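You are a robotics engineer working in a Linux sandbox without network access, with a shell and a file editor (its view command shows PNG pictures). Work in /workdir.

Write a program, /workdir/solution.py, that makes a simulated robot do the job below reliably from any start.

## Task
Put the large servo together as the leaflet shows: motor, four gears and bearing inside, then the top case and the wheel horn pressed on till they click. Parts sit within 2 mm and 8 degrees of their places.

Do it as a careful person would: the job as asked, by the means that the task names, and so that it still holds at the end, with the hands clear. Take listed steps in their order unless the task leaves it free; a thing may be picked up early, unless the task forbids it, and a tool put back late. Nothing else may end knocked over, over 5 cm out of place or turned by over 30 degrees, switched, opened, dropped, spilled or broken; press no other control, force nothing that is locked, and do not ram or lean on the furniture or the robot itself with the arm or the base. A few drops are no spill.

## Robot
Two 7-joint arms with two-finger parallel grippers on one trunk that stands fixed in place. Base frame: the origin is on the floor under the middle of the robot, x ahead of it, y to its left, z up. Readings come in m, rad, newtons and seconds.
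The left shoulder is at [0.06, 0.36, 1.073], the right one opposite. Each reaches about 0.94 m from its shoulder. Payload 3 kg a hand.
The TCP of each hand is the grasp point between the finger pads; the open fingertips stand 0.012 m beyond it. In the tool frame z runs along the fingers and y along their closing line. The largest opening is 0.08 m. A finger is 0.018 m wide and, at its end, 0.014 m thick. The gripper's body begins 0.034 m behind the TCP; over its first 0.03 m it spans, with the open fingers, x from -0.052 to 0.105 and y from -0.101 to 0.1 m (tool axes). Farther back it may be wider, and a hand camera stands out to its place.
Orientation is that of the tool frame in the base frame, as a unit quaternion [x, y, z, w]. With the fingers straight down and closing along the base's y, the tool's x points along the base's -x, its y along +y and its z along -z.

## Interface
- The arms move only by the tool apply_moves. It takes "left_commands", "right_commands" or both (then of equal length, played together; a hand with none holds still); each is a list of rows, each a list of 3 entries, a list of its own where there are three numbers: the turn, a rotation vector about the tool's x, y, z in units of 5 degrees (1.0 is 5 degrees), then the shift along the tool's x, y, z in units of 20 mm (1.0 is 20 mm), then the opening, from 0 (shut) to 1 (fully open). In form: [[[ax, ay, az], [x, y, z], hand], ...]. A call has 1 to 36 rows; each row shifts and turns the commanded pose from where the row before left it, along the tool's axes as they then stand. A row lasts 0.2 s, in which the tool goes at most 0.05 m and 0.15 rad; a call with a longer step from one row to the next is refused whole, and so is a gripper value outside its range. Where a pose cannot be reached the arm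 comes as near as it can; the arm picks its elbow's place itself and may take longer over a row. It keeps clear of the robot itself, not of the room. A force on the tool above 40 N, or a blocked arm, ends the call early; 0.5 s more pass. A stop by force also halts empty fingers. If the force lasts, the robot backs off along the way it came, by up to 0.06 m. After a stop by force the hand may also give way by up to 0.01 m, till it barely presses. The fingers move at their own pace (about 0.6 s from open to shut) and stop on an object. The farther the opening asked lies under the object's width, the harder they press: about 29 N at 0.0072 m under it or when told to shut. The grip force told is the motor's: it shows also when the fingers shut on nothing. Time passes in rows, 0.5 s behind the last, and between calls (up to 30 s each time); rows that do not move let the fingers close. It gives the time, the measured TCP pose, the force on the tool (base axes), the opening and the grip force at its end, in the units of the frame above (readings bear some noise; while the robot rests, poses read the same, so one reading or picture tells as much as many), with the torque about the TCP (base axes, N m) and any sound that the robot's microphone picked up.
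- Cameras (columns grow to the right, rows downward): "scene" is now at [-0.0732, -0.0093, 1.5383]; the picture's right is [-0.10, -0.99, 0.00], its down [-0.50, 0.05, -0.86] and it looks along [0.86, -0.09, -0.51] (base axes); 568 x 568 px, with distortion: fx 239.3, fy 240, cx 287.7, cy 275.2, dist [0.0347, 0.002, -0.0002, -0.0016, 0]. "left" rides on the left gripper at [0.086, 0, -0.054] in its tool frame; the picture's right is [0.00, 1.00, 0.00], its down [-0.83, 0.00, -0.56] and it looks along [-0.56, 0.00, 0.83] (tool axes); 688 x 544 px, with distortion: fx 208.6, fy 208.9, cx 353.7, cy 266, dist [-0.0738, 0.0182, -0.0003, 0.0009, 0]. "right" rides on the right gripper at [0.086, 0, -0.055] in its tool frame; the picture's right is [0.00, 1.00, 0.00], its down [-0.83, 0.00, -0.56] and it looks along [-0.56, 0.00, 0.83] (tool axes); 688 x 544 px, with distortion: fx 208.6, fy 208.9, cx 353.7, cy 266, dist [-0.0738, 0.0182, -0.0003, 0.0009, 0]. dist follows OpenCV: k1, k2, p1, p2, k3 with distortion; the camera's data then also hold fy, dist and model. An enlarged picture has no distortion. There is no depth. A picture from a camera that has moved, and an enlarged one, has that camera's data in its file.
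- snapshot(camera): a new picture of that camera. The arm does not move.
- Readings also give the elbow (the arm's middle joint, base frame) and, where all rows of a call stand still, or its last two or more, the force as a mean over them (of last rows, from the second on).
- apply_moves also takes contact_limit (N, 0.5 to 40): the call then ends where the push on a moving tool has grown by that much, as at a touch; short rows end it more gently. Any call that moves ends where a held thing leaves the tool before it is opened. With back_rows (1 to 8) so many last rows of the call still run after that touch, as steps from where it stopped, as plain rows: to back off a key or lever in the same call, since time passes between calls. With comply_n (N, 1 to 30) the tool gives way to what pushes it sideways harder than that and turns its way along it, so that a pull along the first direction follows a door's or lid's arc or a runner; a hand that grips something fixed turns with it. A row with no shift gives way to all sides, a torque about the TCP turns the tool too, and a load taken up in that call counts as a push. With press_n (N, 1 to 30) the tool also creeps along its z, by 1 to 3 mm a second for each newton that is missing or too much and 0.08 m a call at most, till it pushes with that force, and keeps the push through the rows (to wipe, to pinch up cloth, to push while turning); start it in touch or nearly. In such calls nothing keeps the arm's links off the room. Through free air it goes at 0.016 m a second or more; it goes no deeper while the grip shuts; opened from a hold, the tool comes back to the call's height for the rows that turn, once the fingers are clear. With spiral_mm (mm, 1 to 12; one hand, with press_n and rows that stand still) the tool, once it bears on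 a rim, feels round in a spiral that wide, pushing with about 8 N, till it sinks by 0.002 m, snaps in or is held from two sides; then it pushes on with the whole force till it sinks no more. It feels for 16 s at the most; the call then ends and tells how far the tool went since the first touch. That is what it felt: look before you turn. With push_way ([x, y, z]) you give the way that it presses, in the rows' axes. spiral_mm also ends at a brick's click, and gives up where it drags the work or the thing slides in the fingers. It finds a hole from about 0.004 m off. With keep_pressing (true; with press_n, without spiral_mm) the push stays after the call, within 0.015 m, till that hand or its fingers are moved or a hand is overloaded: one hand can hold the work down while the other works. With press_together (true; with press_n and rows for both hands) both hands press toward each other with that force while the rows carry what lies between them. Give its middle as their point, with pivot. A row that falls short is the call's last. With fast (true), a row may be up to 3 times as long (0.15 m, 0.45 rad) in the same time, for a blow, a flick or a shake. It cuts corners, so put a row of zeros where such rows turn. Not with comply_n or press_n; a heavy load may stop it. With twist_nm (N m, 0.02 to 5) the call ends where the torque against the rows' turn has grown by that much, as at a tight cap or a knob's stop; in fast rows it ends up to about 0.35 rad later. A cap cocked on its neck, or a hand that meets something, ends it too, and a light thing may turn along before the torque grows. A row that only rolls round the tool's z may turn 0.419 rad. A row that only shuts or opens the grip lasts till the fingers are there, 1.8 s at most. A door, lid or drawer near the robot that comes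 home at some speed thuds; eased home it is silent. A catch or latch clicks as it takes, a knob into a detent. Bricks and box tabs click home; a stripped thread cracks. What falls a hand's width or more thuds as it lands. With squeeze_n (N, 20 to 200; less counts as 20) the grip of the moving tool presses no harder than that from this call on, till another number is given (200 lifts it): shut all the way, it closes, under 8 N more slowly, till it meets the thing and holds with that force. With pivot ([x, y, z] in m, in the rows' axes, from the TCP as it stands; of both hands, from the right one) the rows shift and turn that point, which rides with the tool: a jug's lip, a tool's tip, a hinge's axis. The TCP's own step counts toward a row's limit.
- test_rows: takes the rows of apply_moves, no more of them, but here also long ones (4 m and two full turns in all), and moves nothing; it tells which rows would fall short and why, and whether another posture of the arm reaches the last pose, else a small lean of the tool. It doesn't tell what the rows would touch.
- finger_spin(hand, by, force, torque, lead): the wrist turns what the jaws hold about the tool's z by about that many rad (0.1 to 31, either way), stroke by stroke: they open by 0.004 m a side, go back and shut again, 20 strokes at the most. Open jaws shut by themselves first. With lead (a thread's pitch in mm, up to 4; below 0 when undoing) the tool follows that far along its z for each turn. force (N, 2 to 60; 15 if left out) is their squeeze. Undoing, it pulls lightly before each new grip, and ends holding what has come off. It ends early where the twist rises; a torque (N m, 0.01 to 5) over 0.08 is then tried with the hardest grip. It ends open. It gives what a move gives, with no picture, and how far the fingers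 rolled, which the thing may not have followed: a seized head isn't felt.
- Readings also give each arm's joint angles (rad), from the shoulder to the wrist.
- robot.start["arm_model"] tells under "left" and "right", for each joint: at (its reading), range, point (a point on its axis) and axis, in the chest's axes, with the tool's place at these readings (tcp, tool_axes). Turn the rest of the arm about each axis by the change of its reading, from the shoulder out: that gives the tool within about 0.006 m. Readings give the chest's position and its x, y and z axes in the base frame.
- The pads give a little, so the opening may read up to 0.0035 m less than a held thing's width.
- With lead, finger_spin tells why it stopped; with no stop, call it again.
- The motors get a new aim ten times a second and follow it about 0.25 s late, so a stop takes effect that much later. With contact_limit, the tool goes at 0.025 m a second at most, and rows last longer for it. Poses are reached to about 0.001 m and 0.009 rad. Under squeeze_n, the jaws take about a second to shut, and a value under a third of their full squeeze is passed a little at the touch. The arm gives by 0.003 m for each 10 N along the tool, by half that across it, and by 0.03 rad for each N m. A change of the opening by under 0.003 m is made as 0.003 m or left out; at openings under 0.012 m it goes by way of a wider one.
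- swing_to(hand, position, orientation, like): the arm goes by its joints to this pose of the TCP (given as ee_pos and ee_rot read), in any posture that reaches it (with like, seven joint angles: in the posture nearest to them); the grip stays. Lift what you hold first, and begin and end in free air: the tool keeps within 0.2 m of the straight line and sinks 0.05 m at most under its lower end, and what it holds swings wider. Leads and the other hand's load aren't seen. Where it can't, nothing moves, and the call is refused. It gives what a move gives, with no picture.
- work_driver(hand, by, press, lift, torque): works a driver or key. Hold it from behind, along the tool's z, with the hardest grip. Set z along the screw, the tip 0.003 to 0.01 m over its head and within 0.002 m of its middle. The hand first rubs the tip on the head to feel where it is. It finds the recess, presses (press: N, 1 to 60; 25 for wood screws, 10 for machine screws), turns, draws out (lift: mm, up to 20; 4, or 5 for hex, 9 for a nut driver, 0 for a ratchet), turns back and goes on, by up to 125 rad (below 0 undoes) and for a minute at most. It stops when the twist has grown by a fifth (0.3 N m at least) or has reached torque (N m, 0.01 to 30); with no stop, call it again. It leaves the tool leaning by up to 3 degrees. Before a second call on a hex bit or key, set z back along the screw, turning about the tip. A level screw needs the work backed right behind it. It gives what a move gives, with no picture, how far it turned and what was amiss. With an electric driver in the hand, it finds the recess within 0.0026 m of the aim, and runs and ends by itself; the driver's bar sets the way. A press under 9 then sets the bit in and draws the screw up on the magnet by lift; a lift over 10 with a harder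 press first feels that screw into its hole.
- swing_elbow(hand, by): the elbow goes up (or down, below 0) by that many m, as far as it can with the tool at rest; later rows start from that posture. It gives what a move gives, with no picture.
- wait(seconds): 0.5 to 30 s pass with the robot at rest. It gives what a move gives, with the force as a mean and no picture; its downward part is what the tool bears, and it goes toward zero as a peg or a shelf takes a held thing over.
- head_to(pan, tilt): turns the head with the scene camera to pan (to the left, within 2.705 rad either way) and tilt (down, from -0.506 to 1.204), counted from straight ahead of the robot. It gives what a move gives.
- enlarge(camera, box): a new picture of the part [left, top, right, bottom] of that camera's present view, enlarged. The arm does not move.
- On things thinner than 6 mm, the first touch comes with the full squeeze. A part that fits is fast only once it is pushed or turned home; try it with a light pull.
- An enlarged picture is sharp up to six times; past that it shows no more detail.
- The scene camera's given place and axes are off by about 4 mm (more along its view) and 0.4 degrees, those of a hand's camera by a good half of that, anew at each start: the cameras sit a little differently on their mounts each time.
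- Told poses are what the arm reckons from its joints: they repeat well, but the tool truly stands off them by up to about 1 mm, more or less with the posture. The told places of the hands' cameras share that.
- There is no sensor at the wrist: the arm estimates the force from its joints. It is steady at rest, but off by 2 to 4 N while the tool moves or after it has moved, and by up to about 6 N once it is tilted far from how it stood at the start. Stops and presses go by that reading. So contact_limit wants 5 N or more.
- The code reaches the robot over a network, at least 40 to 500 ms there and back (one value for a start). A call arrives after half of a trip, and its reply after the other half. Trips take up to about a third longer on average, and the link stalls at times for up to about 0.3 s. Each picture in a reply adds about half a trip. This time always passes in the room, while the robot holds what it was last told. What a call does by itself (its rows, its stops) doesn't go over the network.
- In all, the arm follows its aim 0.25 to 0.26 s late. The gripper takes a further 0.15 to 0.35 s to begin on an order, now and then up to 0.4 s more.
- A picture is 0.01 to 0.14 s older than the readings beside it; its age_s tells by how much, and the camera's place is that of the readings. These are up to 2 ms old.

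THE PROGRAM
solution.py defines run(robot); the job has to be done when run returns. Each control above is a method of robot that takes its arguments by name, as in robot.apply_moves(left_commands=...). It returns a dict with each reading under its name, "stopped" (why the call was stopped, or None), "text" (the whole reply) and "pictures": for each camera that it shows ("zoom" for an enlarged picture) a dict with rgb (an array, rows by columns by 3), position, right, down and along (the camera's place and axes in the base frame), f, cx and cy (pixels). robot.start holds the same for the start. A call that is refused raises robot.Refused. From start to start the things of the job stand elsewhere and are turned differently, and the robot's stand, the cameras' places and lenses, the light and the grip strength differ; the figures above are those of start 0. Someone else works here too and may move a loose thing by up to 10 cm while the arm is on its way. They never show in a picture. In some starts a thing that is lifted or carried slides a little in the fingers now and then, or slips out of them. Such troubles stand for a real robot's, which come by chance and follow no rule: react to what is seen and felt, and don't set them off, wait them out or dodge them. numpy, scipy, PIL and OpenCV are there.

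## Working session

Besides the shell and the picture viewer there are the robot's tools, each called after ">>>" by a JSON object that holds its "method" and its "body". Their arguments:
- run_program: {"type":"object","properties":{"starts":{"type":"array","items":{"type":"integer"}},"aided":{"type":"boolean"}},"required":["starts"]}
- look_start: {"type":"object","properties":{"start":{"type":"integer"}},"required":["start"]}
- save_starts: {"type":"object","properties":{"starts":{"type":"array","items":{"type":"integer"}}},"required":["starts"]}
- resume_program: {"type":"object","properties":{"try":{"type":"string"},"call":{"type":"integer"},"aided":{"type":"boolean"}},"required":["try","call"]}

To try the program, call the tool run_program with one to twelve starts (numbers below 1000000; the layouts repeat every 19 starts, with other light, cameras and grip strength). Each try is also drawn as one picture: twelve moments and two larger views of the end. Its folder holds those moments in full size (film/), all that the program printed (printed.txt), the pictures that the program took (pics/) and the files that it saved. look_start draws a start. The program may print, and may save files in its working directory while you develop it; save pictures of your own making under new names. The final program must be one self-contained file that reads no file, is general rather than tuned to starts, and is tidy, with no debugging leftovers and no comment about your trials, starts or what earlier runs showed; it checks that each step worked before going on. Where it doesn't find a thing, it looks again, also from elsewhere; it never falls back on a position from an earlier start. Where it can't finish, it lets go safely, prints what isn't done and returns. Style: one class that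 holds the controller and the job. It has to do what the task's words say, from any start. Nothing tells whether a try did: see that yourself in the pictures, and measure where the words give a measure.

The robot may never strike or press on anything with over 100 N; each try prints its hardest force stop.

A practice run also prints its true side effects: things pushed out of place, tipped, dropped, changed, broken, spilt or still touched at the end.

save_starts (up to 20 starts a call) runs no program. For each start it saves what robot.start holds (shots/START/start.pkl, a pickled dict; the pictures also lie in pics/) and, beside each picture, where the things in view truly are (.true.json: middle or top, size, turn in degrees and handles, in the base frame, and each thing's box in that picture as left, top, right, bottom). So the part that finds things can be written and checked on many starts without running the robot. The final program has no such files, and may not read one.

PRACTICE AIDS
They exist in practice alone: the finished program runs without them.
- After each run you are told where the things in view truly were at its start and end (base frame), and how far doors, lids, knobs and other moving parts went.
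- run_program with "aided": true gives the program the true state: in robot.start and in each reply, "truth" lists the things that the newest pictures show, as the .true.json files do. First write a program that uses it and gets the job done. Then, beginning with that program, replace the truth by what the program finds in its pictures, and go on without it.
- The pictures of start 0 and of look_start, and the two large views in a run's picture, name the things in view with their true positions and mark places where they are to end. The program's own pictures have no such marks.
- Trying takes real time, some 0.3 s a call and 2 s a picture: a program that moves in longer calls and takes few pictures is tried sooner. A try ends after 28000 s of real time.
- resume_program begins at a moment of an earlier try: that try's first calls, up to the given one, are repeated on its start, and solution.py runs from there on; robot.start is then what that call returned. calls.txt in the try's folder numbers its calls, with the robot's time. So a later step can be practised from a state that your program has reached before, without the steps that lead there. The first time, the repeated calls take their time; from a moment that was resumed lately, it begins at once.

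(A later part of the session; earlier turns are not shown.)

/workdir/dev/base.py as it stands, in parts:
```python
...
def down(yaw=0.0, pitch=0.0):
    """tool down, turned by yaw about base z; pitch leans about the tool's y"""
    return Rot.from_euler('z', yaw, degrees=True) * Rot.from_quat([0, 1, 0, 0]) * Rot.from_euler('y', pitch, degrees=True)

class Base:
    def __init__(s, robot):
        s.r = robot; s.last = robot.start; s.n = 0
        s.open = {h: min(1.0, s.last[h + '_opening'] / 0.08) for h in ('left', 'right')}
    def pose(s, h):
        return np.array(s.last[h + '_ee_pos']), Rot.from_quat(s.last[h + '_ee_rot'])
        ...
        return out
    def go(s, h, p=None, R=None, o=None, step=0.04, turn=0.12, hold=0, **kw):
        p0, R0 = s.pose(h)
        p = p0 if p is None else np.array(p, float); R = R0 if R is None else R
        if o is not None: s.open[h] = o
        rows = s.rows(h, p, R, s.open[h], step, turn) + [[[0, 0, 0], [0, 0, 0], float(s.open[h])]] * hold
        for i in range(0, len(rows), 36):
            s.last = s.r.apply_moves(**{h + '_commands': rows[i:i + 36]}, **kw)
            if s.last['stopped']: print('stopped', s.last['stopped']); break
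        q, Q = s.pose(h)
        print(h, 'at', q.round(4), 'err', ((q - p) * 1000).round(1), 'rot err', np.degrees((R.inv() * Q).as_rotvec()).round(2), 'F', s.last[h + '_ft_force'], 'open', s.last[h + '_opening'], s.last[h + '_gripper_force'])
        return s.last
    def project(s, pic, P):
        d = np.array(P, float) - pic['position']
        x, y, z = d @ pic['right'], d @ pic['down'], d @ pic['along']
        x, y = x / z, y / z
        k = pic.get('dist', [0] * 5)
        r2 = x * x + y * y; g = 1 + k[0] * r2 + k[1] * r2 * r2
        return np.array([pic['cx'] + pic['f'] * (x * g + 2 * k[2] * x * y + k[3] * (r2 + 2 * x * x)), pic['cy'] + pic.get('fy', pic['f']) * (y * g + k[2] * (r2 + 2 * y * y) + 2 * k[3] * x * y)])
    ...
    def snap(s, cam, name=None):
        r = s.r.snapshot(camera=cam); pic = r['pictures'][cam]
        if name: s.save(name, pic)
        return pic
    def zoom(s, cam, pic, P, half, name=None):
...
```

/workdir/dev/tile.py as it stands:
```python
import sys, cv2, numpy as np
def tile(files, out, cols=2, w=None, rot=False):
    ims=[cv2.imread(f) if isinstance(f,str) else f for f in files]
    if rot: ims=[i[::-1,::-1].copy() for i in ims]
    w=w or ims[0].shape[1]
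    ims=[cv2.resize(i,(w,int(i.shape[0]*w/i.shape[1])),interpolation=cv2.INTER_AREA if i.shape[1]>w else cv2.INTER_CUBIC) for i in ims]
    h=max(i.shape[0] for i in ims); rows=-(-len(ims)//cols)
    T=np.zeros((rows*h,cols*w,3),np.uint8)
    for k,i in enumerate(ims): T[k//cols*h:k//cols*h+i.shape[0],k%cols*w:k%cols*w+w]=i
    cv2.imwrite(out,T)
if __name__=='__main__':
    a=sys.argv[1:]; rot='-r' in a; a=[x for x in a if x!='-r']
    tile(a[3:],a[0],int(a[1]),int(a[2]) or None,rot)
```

>>> {"method": "run_program", "body": {"starts": [0]}}

```text
start 0: the program ran to its end; ended at 41 s after 53 calls; force stops 0; side effects: none; picture: runs/004_start0/film.png
truly, at the start (base frame, m): servo motor middle [0.647, 0.082, 0.767], turned 14.0 degrees; nylon gear middle [0.815, 0.175, 0.766], turned -90.0 degrees; brass gear middle [0.705, 0.09, 0.766], turned -90.0 degrees; alloy gear middle [0.815, 0.085, 0.767], turned -90.0 degrees; output gear middle [0.705, 0.18, 0.774], turned -90.0 degrees; ball bearing middle [0.705, -0.155, 0.764], turned -90.0 degrees; servo top case middle [0.637, -0.309, 0.77], turned -89.0 degrees; wheel horn middle [0.699, -0.273, 0.759], turned 45.0 degrees; canopy polish bottle middle [0.715, 0.32, 0.789], turned -90.0 degrees; gear grease jar middle [0.64, 0.32, 0.769], turned -90.0 degrees; bearing oil bottle middle [0.79, 0.32, 0.78], turned -90.0 degrees; red towel middle [0.73, 0.487, 0.763], its own corners [[0.682, 0.47, 0.745], [0.672, 0.405, 0.746], [0.792, 0.502, 0.745], [0.777, 0.589, 0.752]], 21% lying open; servo building board middle [0.755, -0.04, 0.754], turned -90.0 degrees; lower servo case middle [0.775, -0.04, 0.783], turned -90.0 degrees; caddy middle [0.745, 0.485, 0.756], turned -90.0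 degrees; folded teal t-shirt middle [0.688, -0.485, 0.771], turned -89.0 degrees
truly, at the end (base frame, m): servo motor middle [0.647, 0.082, 0.767], turned 14.0 degrees; nylon gear middle [0.815, 0.175, 0.766], turned -90.0 degrees; brass gear middle [0.705, 0.09, 0.766], turned -90.0 degrees; alloy gear middle [0.815, 0.085, 0.767], turned -90.0 degrees; output gear middle [0.705, 0.18, 0.774], turned -90.0 degrees; ball bearing middle [0.705, -0.155, 0.764], turned -90.0 degrees; servo top case middle [0.637, -0.309, 0.77], turned -89.0 degrees; wheel horn middle [0.699, -0.273, 0.759], turned 45.0 degrees; folded teal t-shirt middle [0.688, -0.485, 0.771], turned -89.0 degrees; gear grease jar middle [0.64, 0.32, 0.769], turned -90.0 degrees; folded teal t-shirt middle [0.697, -0.492, 0.75], turned -91.0 degrees; canopy polish bottle middle [0.715, 0.32, 0.789], turned -90.0 degrees; lower servo case middle [0.775, -0.04, 0.783], turned -90.0 degrees; servo building board middle [0.755, -0.04, 0.754], turned -90.0 degrees; bearing oil bottle middle [0.79, 0.32, 0.78], turned -90.0 degrees; red towel middle [0.73, 0.487, 0.763], its own corners [[0.682, 0.47, 0.745], [0.672, 0.405, 0.746], [0.792, 0.502, 0.745], [0.777, 0.589, 0.752]], 21% lying open
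ot err [ 0.23  0.23 -0.23] F [-0.5, 0.4, 0.3] open 0.0799 0.0
left at [0.816  0.1749 0.8102] err [ 1.  -0.1  0.2] rot err [ 0.11 -0.11  0.11] F [-2.9, -0.6, 1.1] open 0.0799 0.0
left at [0.8136 0.175  0.859 ] err [-1.4  0.  -1. ] rot err [0.11 0.   0.11] F [-1.6, -0.6, -0.5] open 0.0799 0.1
left at [0.7062 0.0893 0.8602] err [ 1.2 -0.7  0.2] rot err [-0.34 -0.23  0.  ] F [-0.5, 1.1, 0.4] open 0.0799 0.0
left at [0.7046 0.0898 0.8103] err [-0.4 -0.2  0.3] rot err [0.23 0.11 0.  ] F [-0.3, -1.1, 1.8] open 0.0799 0.1
left at [0.7056 0.0902 0.8592] err [ 0.6  0.2 -0.8] rot err [-0.34  0.    0.  ] F [-2.0, -1.5, -0.9] open 0.0799 0.1
left at [0.8144 0.086  0.8599] err [-0.6  1.  -0.1] rot err [0.23 0.11 0.  ] F [-1.9, 0.6, 0.6] open 0.0799 0.1
left at [0.8152 0.0849 0.8102] err [ 0.2 -0.1  0.2] rot err [0.23 0.   0.11] F [-0.9, -1.3, 0.5] open 0.0799 0.0
left at [0.815  0.0844 0.8594] err [ 0.  -0.6 -0.6] rot err [-0.34 -0.11 -0.46] F [0.0, -1.0, -0.9] open 0.0799 0.1
left at [0.7061 0.1794 0.86  ] err [ 1.1 -0.6  0. ] rot err [0.11 0.   0.11] F [-0.4, -0.9, -0.6] open 0.0799 0.0
left at [0.7048 0.1811 0.8109] err [-0.2  1.1  0.9] rot err [0.11 0.   0.11] F [-2.8, 0.5, 0.5] open 0.0799 0.0
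left at [0.704  0.1802 0.8591] err [-1.   0.2 -0.9] rot err [0.11 0.   0.11] F [-0.1, 0.6, -2.9] open 0.0799 0.0
left at [0.5994 0.2983 1.0004] err [-0.6 -1.7  0.4] rot err [-0.34  0.   -0.46] F [-0.8, -0.7, 0.2] open 0.0799 0.1
right at [ 0.7051 -0.1552  0.8608] err [ 0.1 -0.2  0.8] rot err [0.11 0.34 0.  ] F [0.0, -0.3, 0.6] open 0.0799 0.2
right at [ 0.7047 -0.1547  0.8202] err [-0.3  0.3  0.2] rot err [ 0.11 -0.23  0.  ] F [0.7, 0.5, 0.4] open 0.0799 0.0
right at [ 0.7054 -0.1557  0.8597] err [ 0.4 -0.7 -0.3] rot err [-0.34 -0.23  0.11] F [0.8, 0.2, -3.0] open 0.0799 0.0
right at [ 0.6372 -0.309   0.8612] err [0.2 0.  1.2] rot err [-0.11 -0.46 -0.23] F [-0.2, 0.2, -0.2] open 0.0799 0.1
right at [ 0.6364 -0.3085  0.8194] err [-0.6  0.5 -0.6] rot err [ 0.46  0.34 -0.11] F [0.5, -0.6, -0.4] open 0.0799 0.1
right at [ 0.6375 -0.3095  0.8597] err [ 0.5 -0.5 -0.3] rot err [ 0.    0.46 -0.11] F [-0.5, 0.2, -1.8] open 0.0799 0.1
right at [ 0.6997 -0.2732  0.8603] err [ 0.7 -0.2  0.3] rot err [-0.23 -0.11  0.46] F [0.4, -0.8, -0.1] open 0.0799 0.0
right at [ 0.6988 -0.2735  0.8212] err [-0.2 -0.5  1.2] rot err [ 0.11 -0.46  0.  ] F [-0.8, 0.0, 0.9] open 0.0799 0.0
right at [ 0.6987 -0.273   0.8592] err [-0.3  0.  -0.8] rot err [0.11 0.11 0.  ] F [-0.4, -1.6, -1.5] open 0.0799 0.1
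```

```bash
cd /workdir/runs/004_start0; python3 ../../dev/tile.py /tmp/a.png 2 640 -r leaf_0.png leaf_1.png leaf_2.png leaf_3.png; python3 ../../dev/tile.py /tmp/b.png 2 688 -r case_a.png case_b.png top.png top_full.png;  python3 ../../dev/tile.py /tmp/c.png 4 450 -r motor.png nylon.png brass.png alloy.png output.png bearing.png horn.png; python3 -c "
import pickle
for n in ['motor','case_a','leaf_0']:
  p=pickle.load(open(n+'.pkl','rb'))['pic'];print(p['f'],p['cx'],p['cy'],p['rgb'].shape)"
```

```text
1216.3 354.5 128.5 (541, 688, 3)
681.4 367.8 458.6 (541, 688, 3)
670.1 124.9 76.0 (541, 688, 3)
```

View /tmp/a.png

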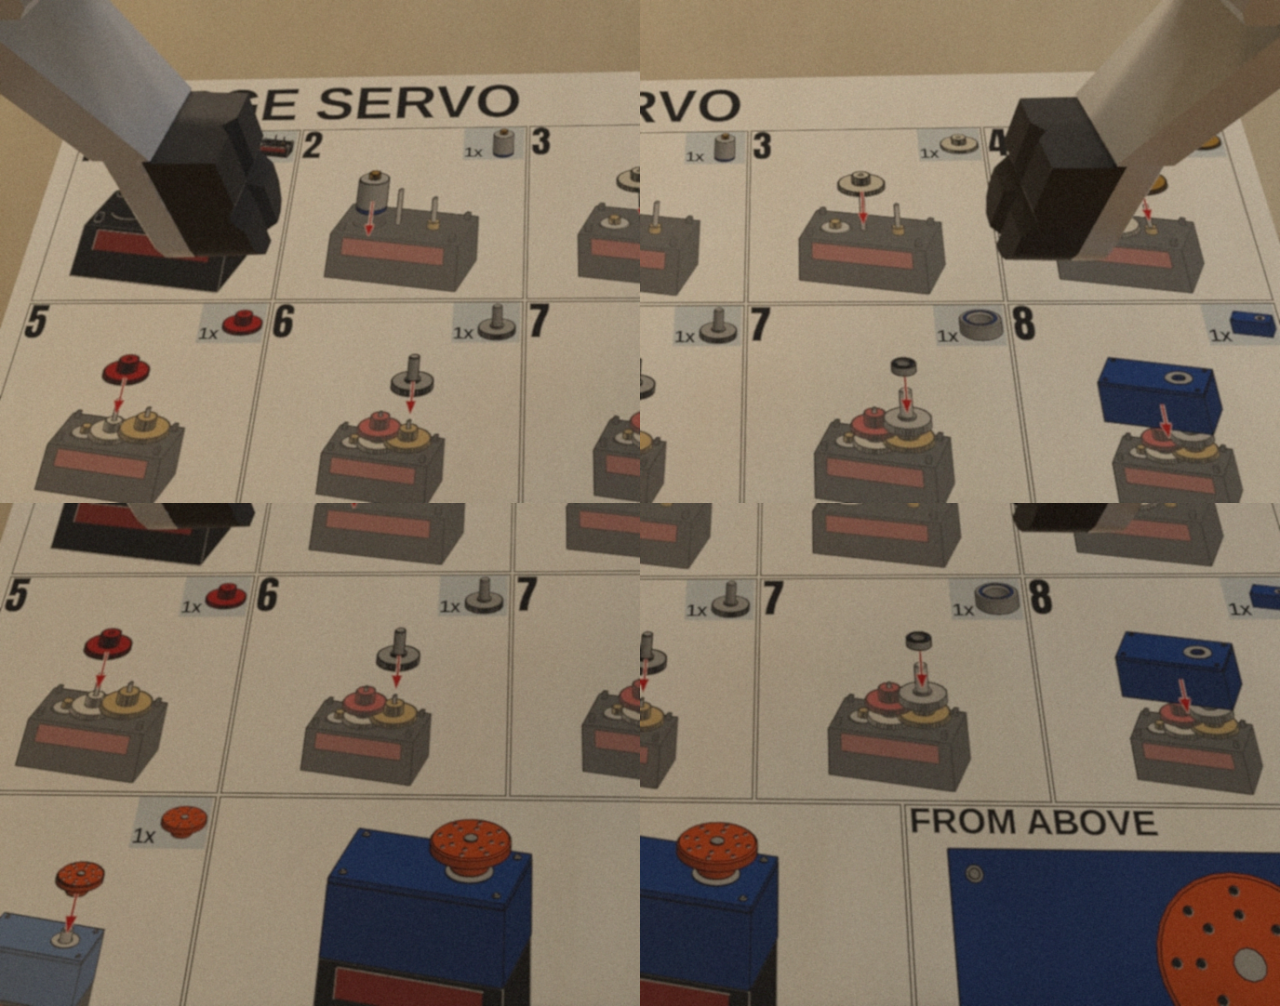

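View /tmp/b.png

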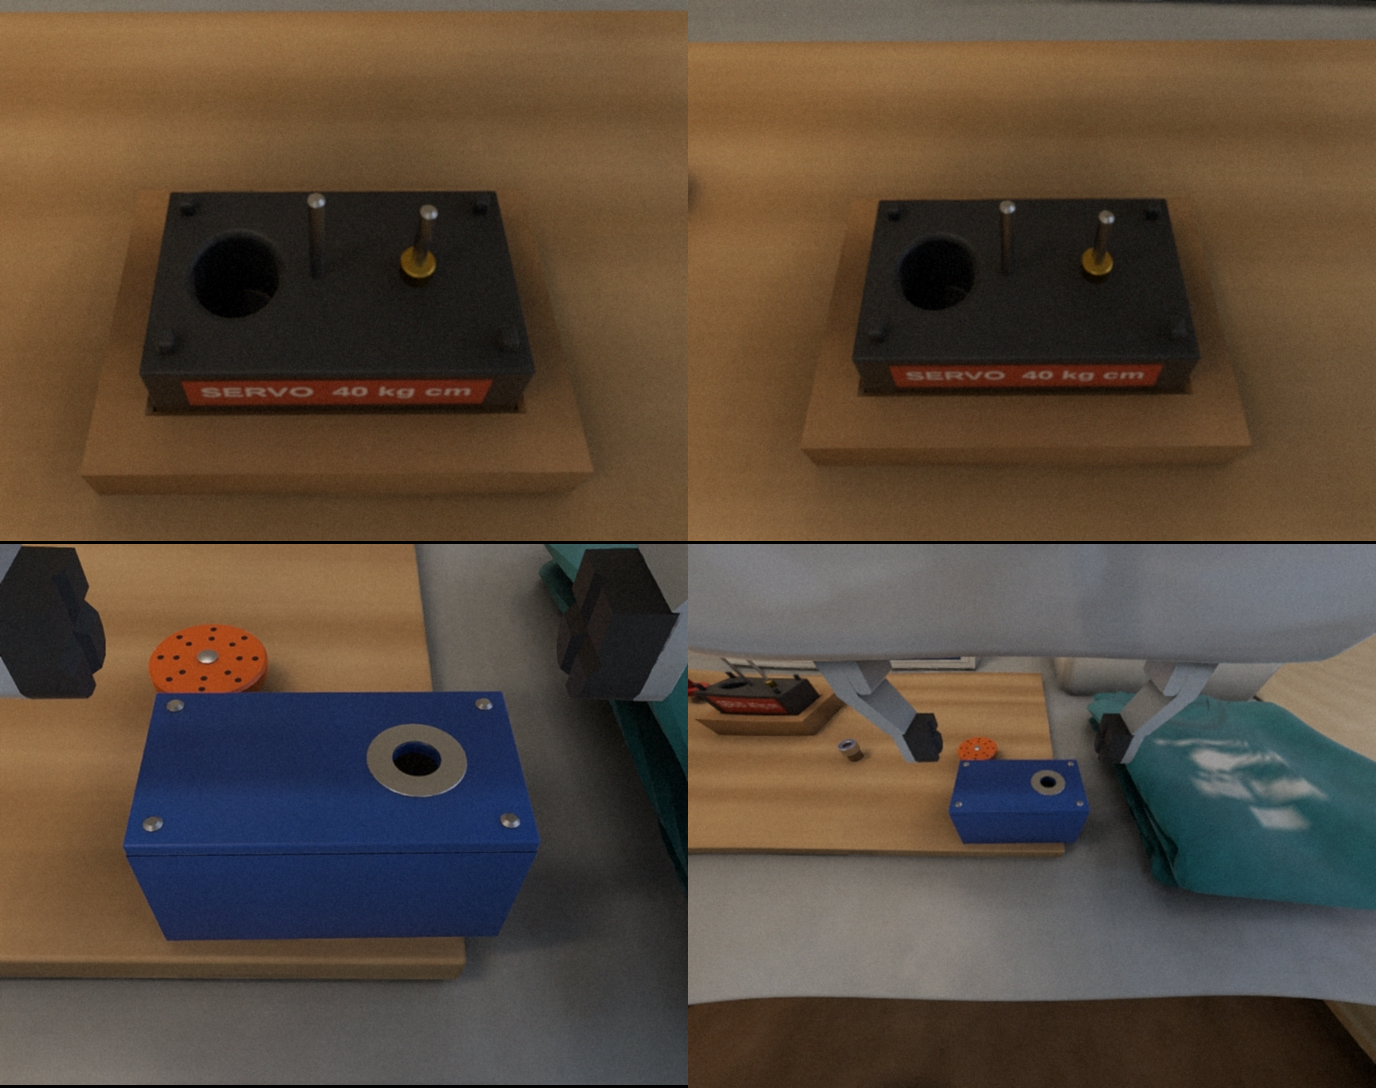

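View /tmp/c.png

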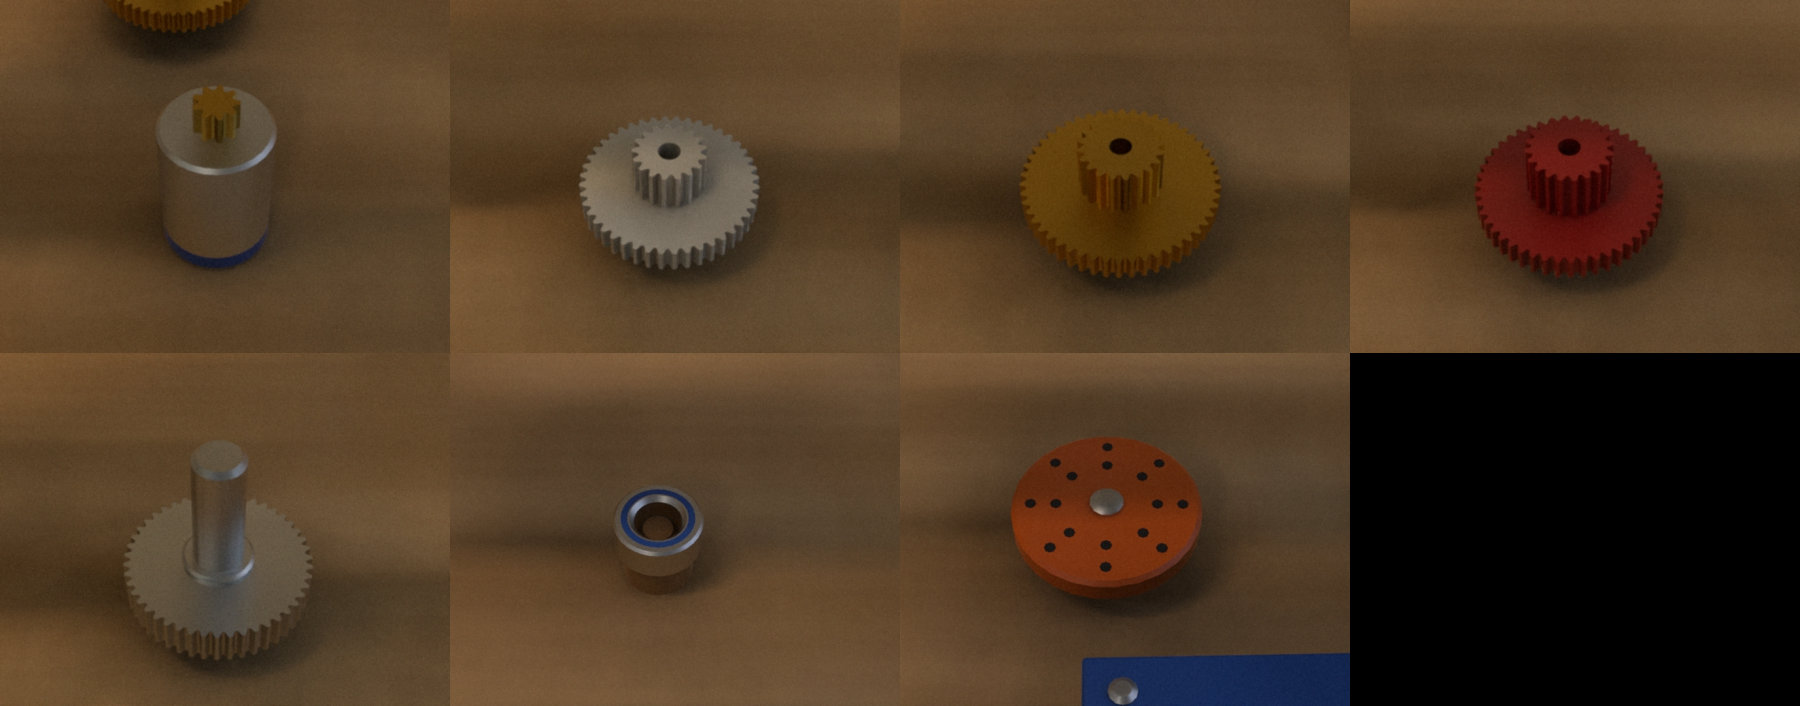

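```bash
cd /workdir; sed -i "s/^        print(h, 'at'/        if s.verbose: print(h, 'at'/; s/s.r = robot; s.last/s.verbose = False; s.r = robot; s.last/" dev/base.py; cat > dev/e1.py <<'E'
def run(robot):
    b = Base(robot)
    def cam_at(h, C, R):
        b.go(h, np.array(C) - R.apply([0.086, 0, -0.054]), R)
    R = down(0, -40)
    cam_at('left', [0.66, -0.04, 0.92], R)
    cam_at('left', [0.66, -0.04, 0.825], R)
    p = b.snap('left', 'case_full'); b.zoom('left', p, [0.775, -0.04, 0.79], 75, 'case_side')
    cam_at('left', [0.66, -0.04, 0.88], R)
    for n, P in dict(motor=[0.647, 0.082, 0.767], brass=[0.705, 0.09, 0.766], output=[0.705, 0.18, 0.774], nylon=[0.815, 0.175, 0.766], alloy=[0.815, 0.085, 0.767]).items():
        dy = 0.02 if n in('brass', 'alloy') else 0
        cam_at('left', [P[0] - 0.13, P[1] + dy, 0.88], R)
        cam_at('left', [P[0] - 0.13, P[1] + dy, 0.81 if P[0] < 0.8 else 0.835], R)
        p = b.snap('left'); b.zoom('left', p, P, 46, n)
        cam_at('left', [P[0] - 0.13, P[1] + dy, 0.88], R)
    b.go('left', [0.6, 0.3, 1.0], down(0))
    for o in (1, 0.3, 0):
        b.go('left', o=o, hold=5)
        p = b.snap('left', f'fing_full{o}'); q, Q = b.pose('left'); b.zoom('left', p, q, 46 if o < 1 else 90, f'fing{o}')
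    for n, P in dict(bearing=[0.705, -0.155, 0.764], top=[0.637, -0.309, 0.77], horn=[0.699, -0.273, 0.759]).items():
        dy = 0.04 if n == 'horn' else 0
        cam_at('right', [P[0] - 0.13, P[1] + dy, 0.88], R)
        cam_at('right', [P[0] - 0.13, P[1] + dy, 0.81 if n != 'horn' else 0.825], R)
        p = b.snap('right', n + '_full'); b.zoom('right', p, P, 90 if n == 'top' else 46, n)
        cam_at('right', [P[0] - 0.13, P[1] + dy, 0.88], R)
    # fingers of the left hand seen by the right camera
    b.go('left', [0.72, 0.0, 0.95], down(0), o=0.4)
    cam_at('right', [0.55, -0.1, 0.95], down(0, -56))
    cam_at('right', [0.57, -0.0, 0.93], down(0, -56))
    p = b.snap('right', 'fx_full'); b.zoom('right', p, b.pose('left')[0], 46, 'fx')
E
cat dev/base.py dev/e1.py > solution.py
```

```text
(no output)
```

>>> {"method": "run_program", "body": {"starts": [0]}}

```text
start 0: the program ran to its end; ended at 52 s after 60 calls; force stops 1, the hardest at 48 N; side effects: none; picture: runs/005_start0/film.png
truly, at the start (base frame, m): servo motor middle [0.647, 0.082, 0.767], turned 14.0 degrees; nylon gear middle [0.815, 0.175, 0.766], turned -90.0 degrees; brass gear middle [0.705, 0.09, 0.766], turned -90.0 degrees; alloy gear middle [0.815, 0.085, 0.767], turned -90.0 degrees; output gear middle [0.705, 0.18, 0.774], turned -90.0 degrees; ball bearing middle [0.705, -0.155, 0.764], turned -90.0 degrees; servo top case middle [0.637, -0.309, 0.77], turned -89.0 degrees; wheel horn middle [0.699, -0.273, 0.759], turned 45.0 degrees; canopy polish bottle middle [0.715, 0.32, 0.789], turned -90.0 degrees; gear grease jar middle [0.64, 0.32, 0.769], turned -90.0 degrees; bearing oil bottle middle [0.79, 0.32, 0.78], turned -90.0 degrees; red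 towel middle [0.73, 0.487, 0.763], its own corners [[0.682, 0.47, 0.745], [0.672, 0.405, 0.746], [0.792, 0.502, 0.745], [0.777, 0.589, 0.752]], 21% lying open; servo building board middle [0.755, -0.04, 0.754], turned -90.0 degrees; lower servo case middle [0.775, -0.04, 0.783], turned -90.0 degrees; caddy middle [0.745, 0.485, 0.756], turned -90.0 degrees; folded teal t-shirt middle [0.688, -0.485, 0.771], turned -89.0 degrees
truly, at the end (base frame, m): servo motor middle [0.647, 0.082, 0.767], turned 14.0 degrees; nylon gear middle [0.815, 0.175, 0.766], turned -90.0 degrees; brass gear middle [0.705, 0.09, 0.766], turned -90.0 degrees; alloy gear middle [0.815, 0.085, 0.767], turned -90.0 degrees; output gear middle [0.705, 0.18, 0.774], turned -90.0 degrees; ball bearing middle [0.705, -0.155, 0.764], turned -90.0 degrees; servo top case middle [0.637, -0.309, 0.77], turned -89.0 degrees; wheel horn middle [0.699, -0.273, 0.759], turned 45.0 degrees; lower servo case middle [0.775, -0.04, 0.783], turned -90.0 degrees; servo building board middle [0.755, -0.04, 0.754], turned -90.0 degrees; servo leaflet middle [1.039, -0.03, 0.873], turned -92.0 degrees; canopy polish bottle middle [0.715, 0.32, 0.789], turned -90.0 degrees; bearing oil bottle middle [0.79, 0.32, 0.78], turned -90.0 degrees; gear grease jar middle [0.64, 0.32, 0.769], turned -90.0 degrees
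stopped stopped in row 3 (left hand): the force on the tool passed its limit at 48 N (the readings are from after the stop) (hand on the other arm); the commanded pose is now the measured one
```

```bash
cd /workdir/runs/005_start0; python3 ../../dev/tile.py /tmp/b.png 3 600 -r case_side.png top.png fing1.png fing0.3.png fing0.png fx_full.png;  python3 ../../dev/tile.py /tmp/c.png 4 450 -r motor.png nylon.png brass.png alloy.png output.png bearing.png horn.png fx.png
```

```text
(no output)
```

View /tmp/b.png

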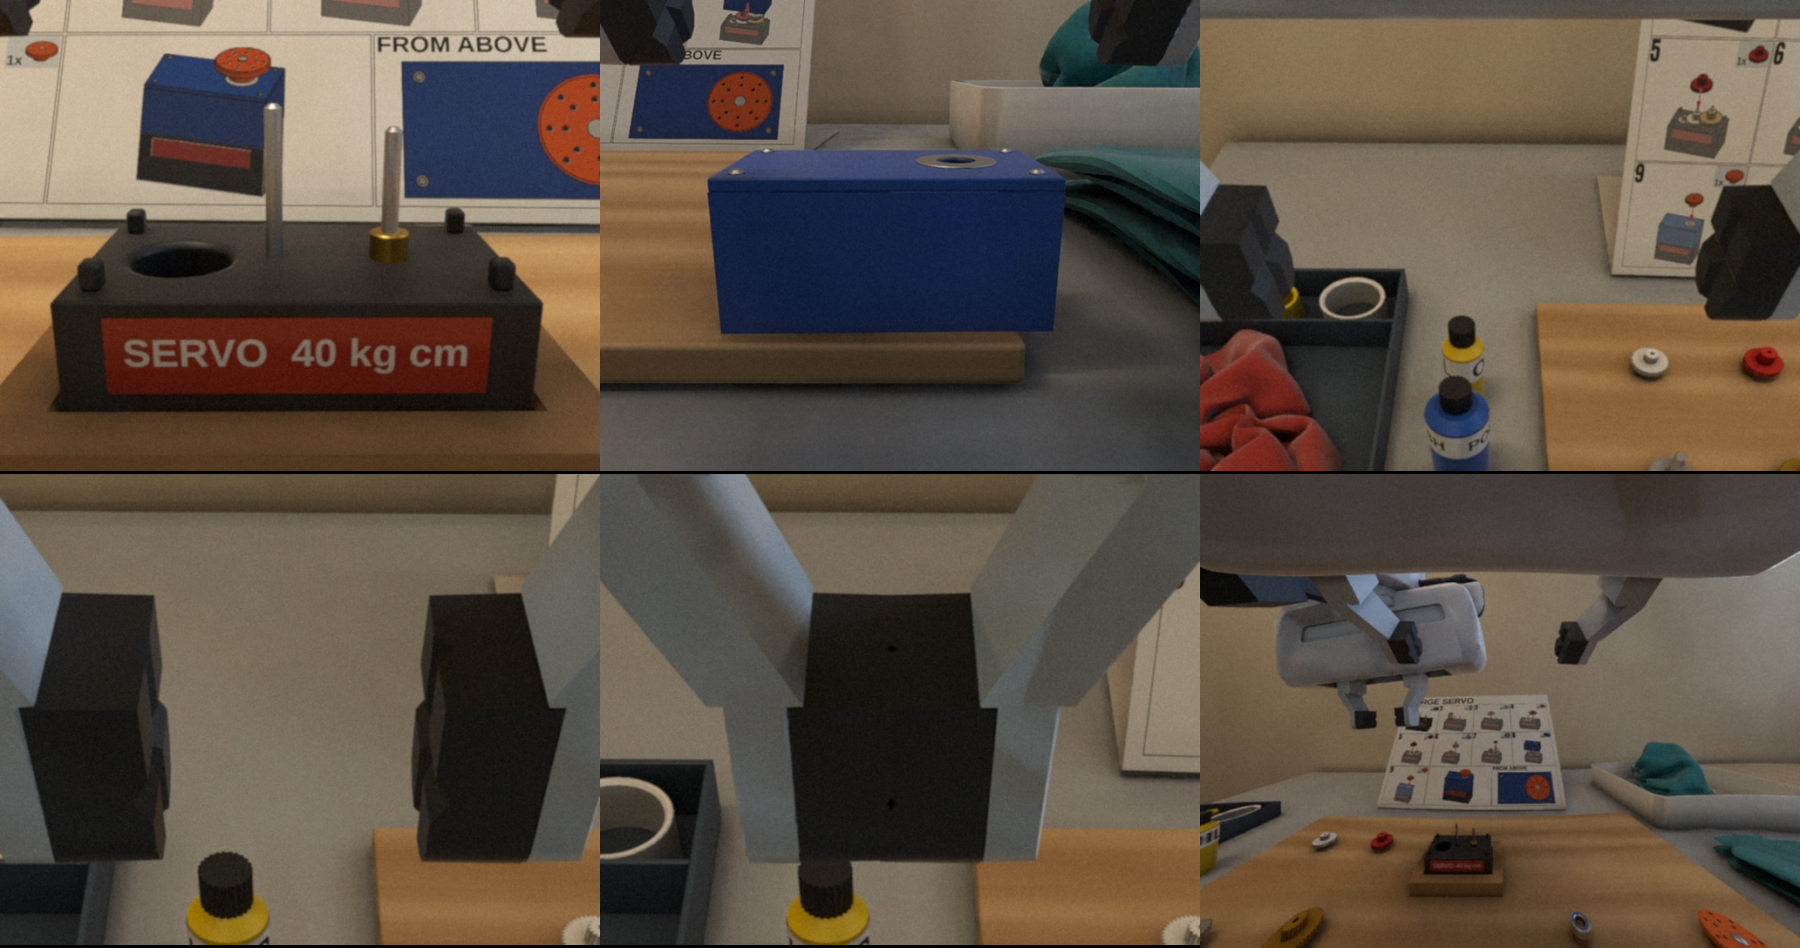

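View /tmp/c.png

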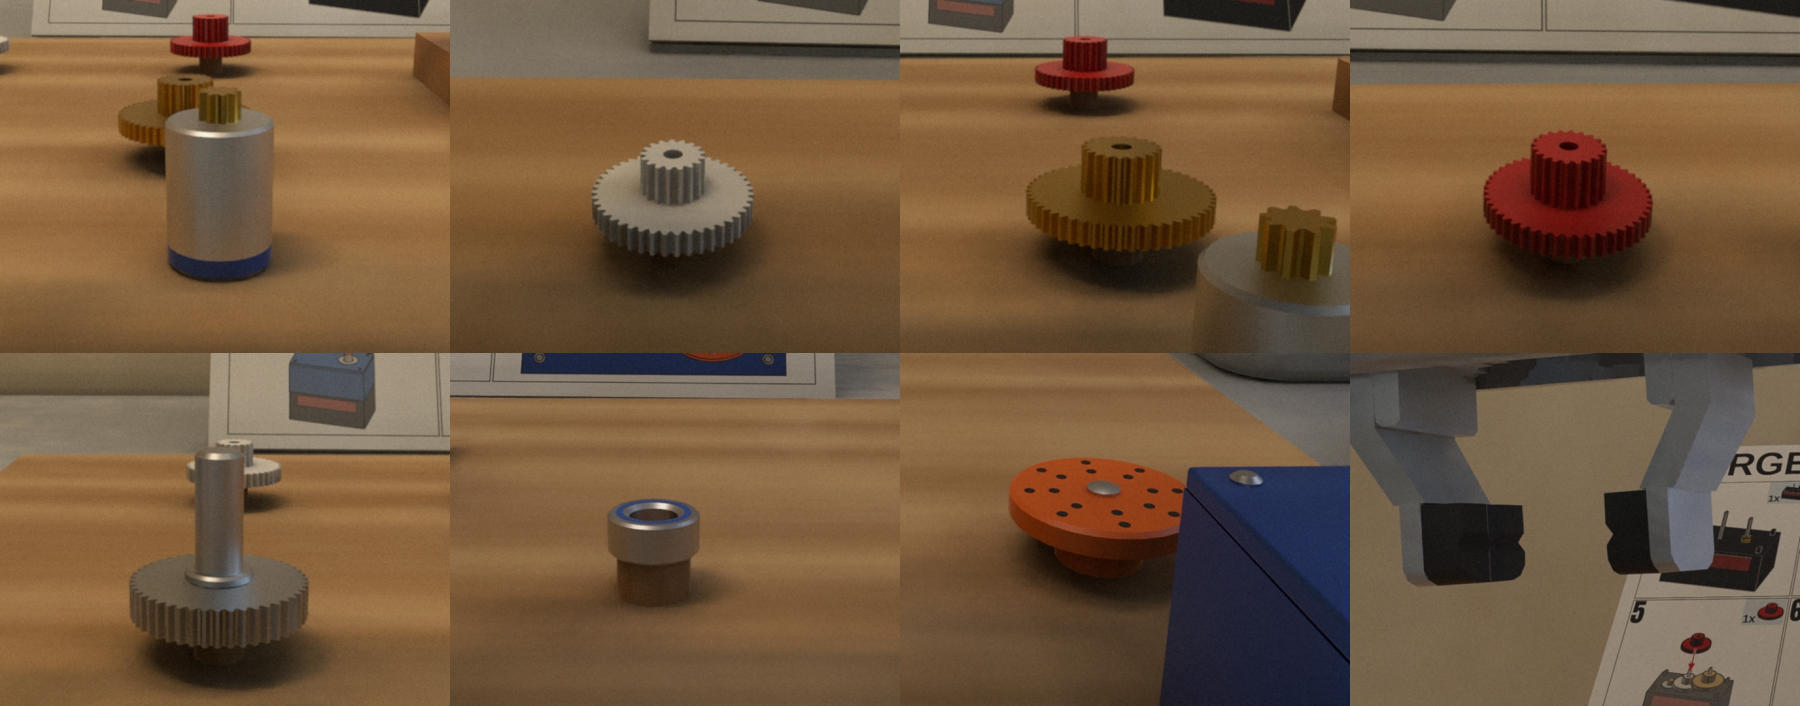

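```bash
cd /workdir; cat > dev/geo.py <<'E'
import pickle, numpy as np, cv2
np.set_printoptions(precision=2, suppress=True, linewidth=150)
def load(f): return pickle.load(open(f + '.pkl', 'rb'))['pic']
def ray(p, u, v):
    return p['along'] + p['right'] * (u - p['cx']) / p['f'] + p['down'] * (v - p['cy']) / p['f']
def hit(p, uv, axis, val):
    d = ray(p, *uv); return p['position'] + d * (val - p['position'][axis]) / d[axis]
def tri(obs):
    A = 0; b = 0
    for p, uv in obs:
        d = ray(p, *uv); d /= np.linalg.norm(d); M = np.eye(3) - np.outer(d, d); A = A + M; b = b + M @ p['position']
    return np.linalg.solve(A, b)
def un(x, y, w, ox=0, oy=0):
    s = 688 / w; return (687.5 - (x - ox + .5) * s, 540.5 - (y - oy + .5) * s)
E
cat > /tmp/m.py <<'E'
import sys; sys.path.insert(0,'dev')
from geo import *
S=load('runs/005_start0/case_side'); A=load('runs/004_start0/case_a')
s=lambda x,y:(S,un(x,y,600)); a=lambda x,y:(A,un(x,y,688))
for n,o in dict(midtop=[s(273,104),a(317,200)],righttop=[s(393,128),a(429,212)],fl=[s(52,304),a(140,375)],fr=[s(542,304),a(535,374)],bl=[s(115,225),a(171,192)],br=[s(474,225),a(496,191)],well=[s(181,260),a(236,273)],collar=[s(389,233),a(418,263)],post_fl=[s(91,261),a(165,339)],post_fr=[s(502,260),a(510,337)],post_bl=[s(136,211),a(187,205)],post_br=[s(455,210),a(482,204)],lab_tl=[s(102,318),a(182,381)],lab_br=[s(487,392),a(482,404)]).items():
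    print(n,tri(o)*1000)
E
python3 /tmp/m.py
```

```text
midtop [773.86 -35.58 813.6 ]
righttop [773.86 -56.67 809.39]
fl [753.06  -1.46 785.09]
fr [752.79 -77.56 785.  ]
bl [794.72  -0.92 785.73]
br [794.78 -78.05 785.49]
well [774.54 -18.07 784.73]
collar [773.74 -56.65 790.15]
post_fl [757.84  -6.48 790.44]
post_fr [757.8  -72.54 790.45]
post_bl [787.99  -6.79 790.65]
post_br [787.8  -72.26 790.75]
lab_tl [752.64  -9.22 782.91]
lab_br [752.16 -69.9  770.13]
```

```bash
cd /workdir; python3 - <<'E'
import sys; sys.path.insert(0,'dev')
from tile import tile
import pickle,cv2
ims=[]
for s in range(1,19):
    st=pickle.load(open(f'shots/{s}/start.pkl','rb'))
    im=st['pictures']['right']['rgb'][::-1,::-1,::-1]
    ims.append(im[110:380].copy())
    print(s,[ (c,p['rgb'].shape[:2],round(p['f'])) for c,p in st['pictures'].items()]) if s<8 else None
tile(ims,'/tmp/a.png',3,600)
E
```

```text
1 [('scene', (568, 568), 282), ('right', (544, 688), 209), ('left', (544, 688), 209)]
2 [('scene', (568, 568), 294), ('right', (544, 688), 209), ('left', (544, 688), 209)]
3 [('scene', (568, 568), 260), ('right', (544, 688), 209), ('left', (544, 688), 209)]
4 [('scene', (568, 568), 294), ('right', (544, 688), 209), ('left', (544, 688), 209)]
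5 [('scene', (568, 568), 233), ('right', (544, 688), 209), ('left', (544, 688), 209)]
6 [('scene', (568, 568), 226), ('right', (544, 688), 209), ('left', (544, 688), 209)]
7 [('scene', (568, 568), 272), ('right', (544, 688), 209), ('left', (544, 688), 209)]
```

View /tmp/a.png

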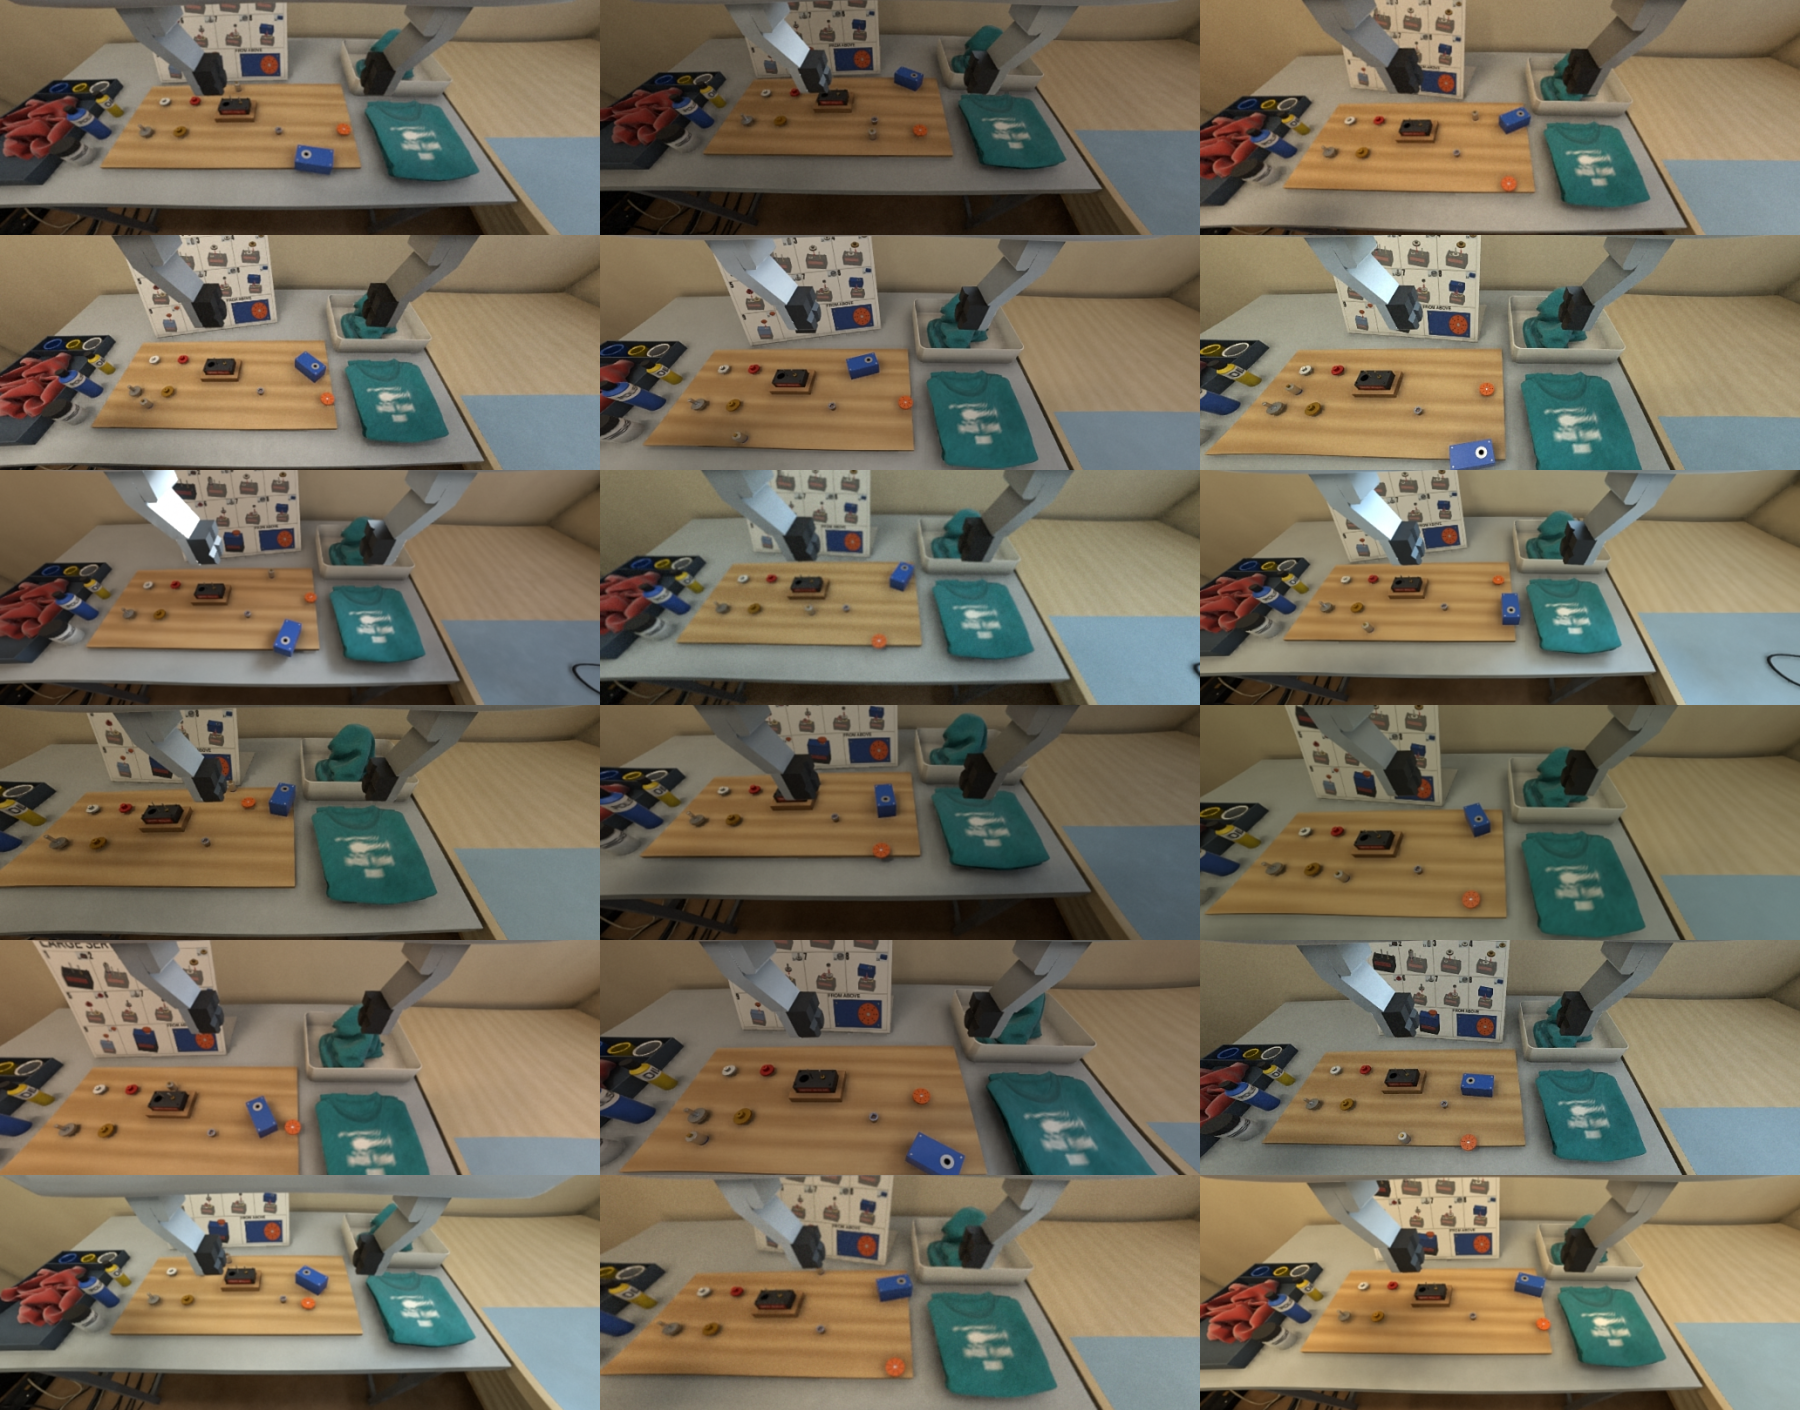

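```bash
cd /workdir; python3 - <<'E'
s=open('dev/base.py').read()
s=s.replace("""    def pose(s, h):""","""        s.cmd = {h: s.pose(h) for h in ('left', 'right')}
    def pose(s, h):""")
a=s.index("    def go("); b=s.index("    def project(")
s=s[:a]+'''    def go(s, h, p=None, R=None, o=None, step=0.04, turn=0.12, hold=0, **kw):
        p0, R0 = s.cmd[h]
        p = p0 if p is None else np.array(p, float); R = R0 if R is None else R
        if o is not None: s.open[h] = o
        rows = s.rows(h, p, R, s.open[h], step, turn, (p0, R0)) + [[[0, 0, 0], [0, 0, 0], float(s.open[h])]] * hold
        s.cmd[h] = (p, R)
        for i in range(0, len(rows), 36):
            s.last = s.r.apply_moves(**{h + '_commands': rows[i:i + 36]}, **kw)
            if s.last['stopped']:
                print('stopped', s.last['stopped']); s.cmd[h] = s.pose(h); break
        if 'press_n' in kw: s.cmd[h] = s.pose(h)
        q, Q = s.pose(h)
        extra = [l for l in s.last['text'].split('\\n') if not l.startswith(('t:', 'left_', 'right_', 'chest', 'head', 'left j', 'right j'))]
        if s.verbose: print(h[0], (q * 1000).round(1), 'e', ((q - p) * 1000).round(1), np.degrees((R.inv() * Q).as_rotvec()).round(1), 'F', s.last[h + '_ft_force'], 'o', s.last[h + '_opening'], s.last[h + '_gripper_force'], *extra)
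        return s.last
'''+s[b:]
open('dev/base.py','w').write(s)
E
cat > dev/e1.py <<'E'
def run(robot):
    b = Base(robot); b.verbose = True
    b.go('right', [0.5, -0.45, 1.05], down(0))
    for yaw in (-90, 0, 90):
        rows = b.rows('left', np.array([0.775, -0.04, 0.86]), down(yaw), 1, frm=b.cmd['left'])
        print(yaw, robot.test_rows(left_commands=rows)['text'])
    b.go('left', [0.775, -0.04, 0.86], down(-90))
    print(b.last['left_joint angles'])
    b.go('left', hold=3)
    for d in [(0.3, 0, 0)] * 4 + [(-0.3, 0, 0)] * 5 + [(0, 0.3, 0)] * 4 + [(0, -.3, 0)] * 4 + [(0, 0, -5)] * 4:
        b.go('left', b.cmd['left'][0] + np.array(d) / 1000)
E
cat dev/base.py dev/e1.py > solution.py
```

```text
(no output)
```

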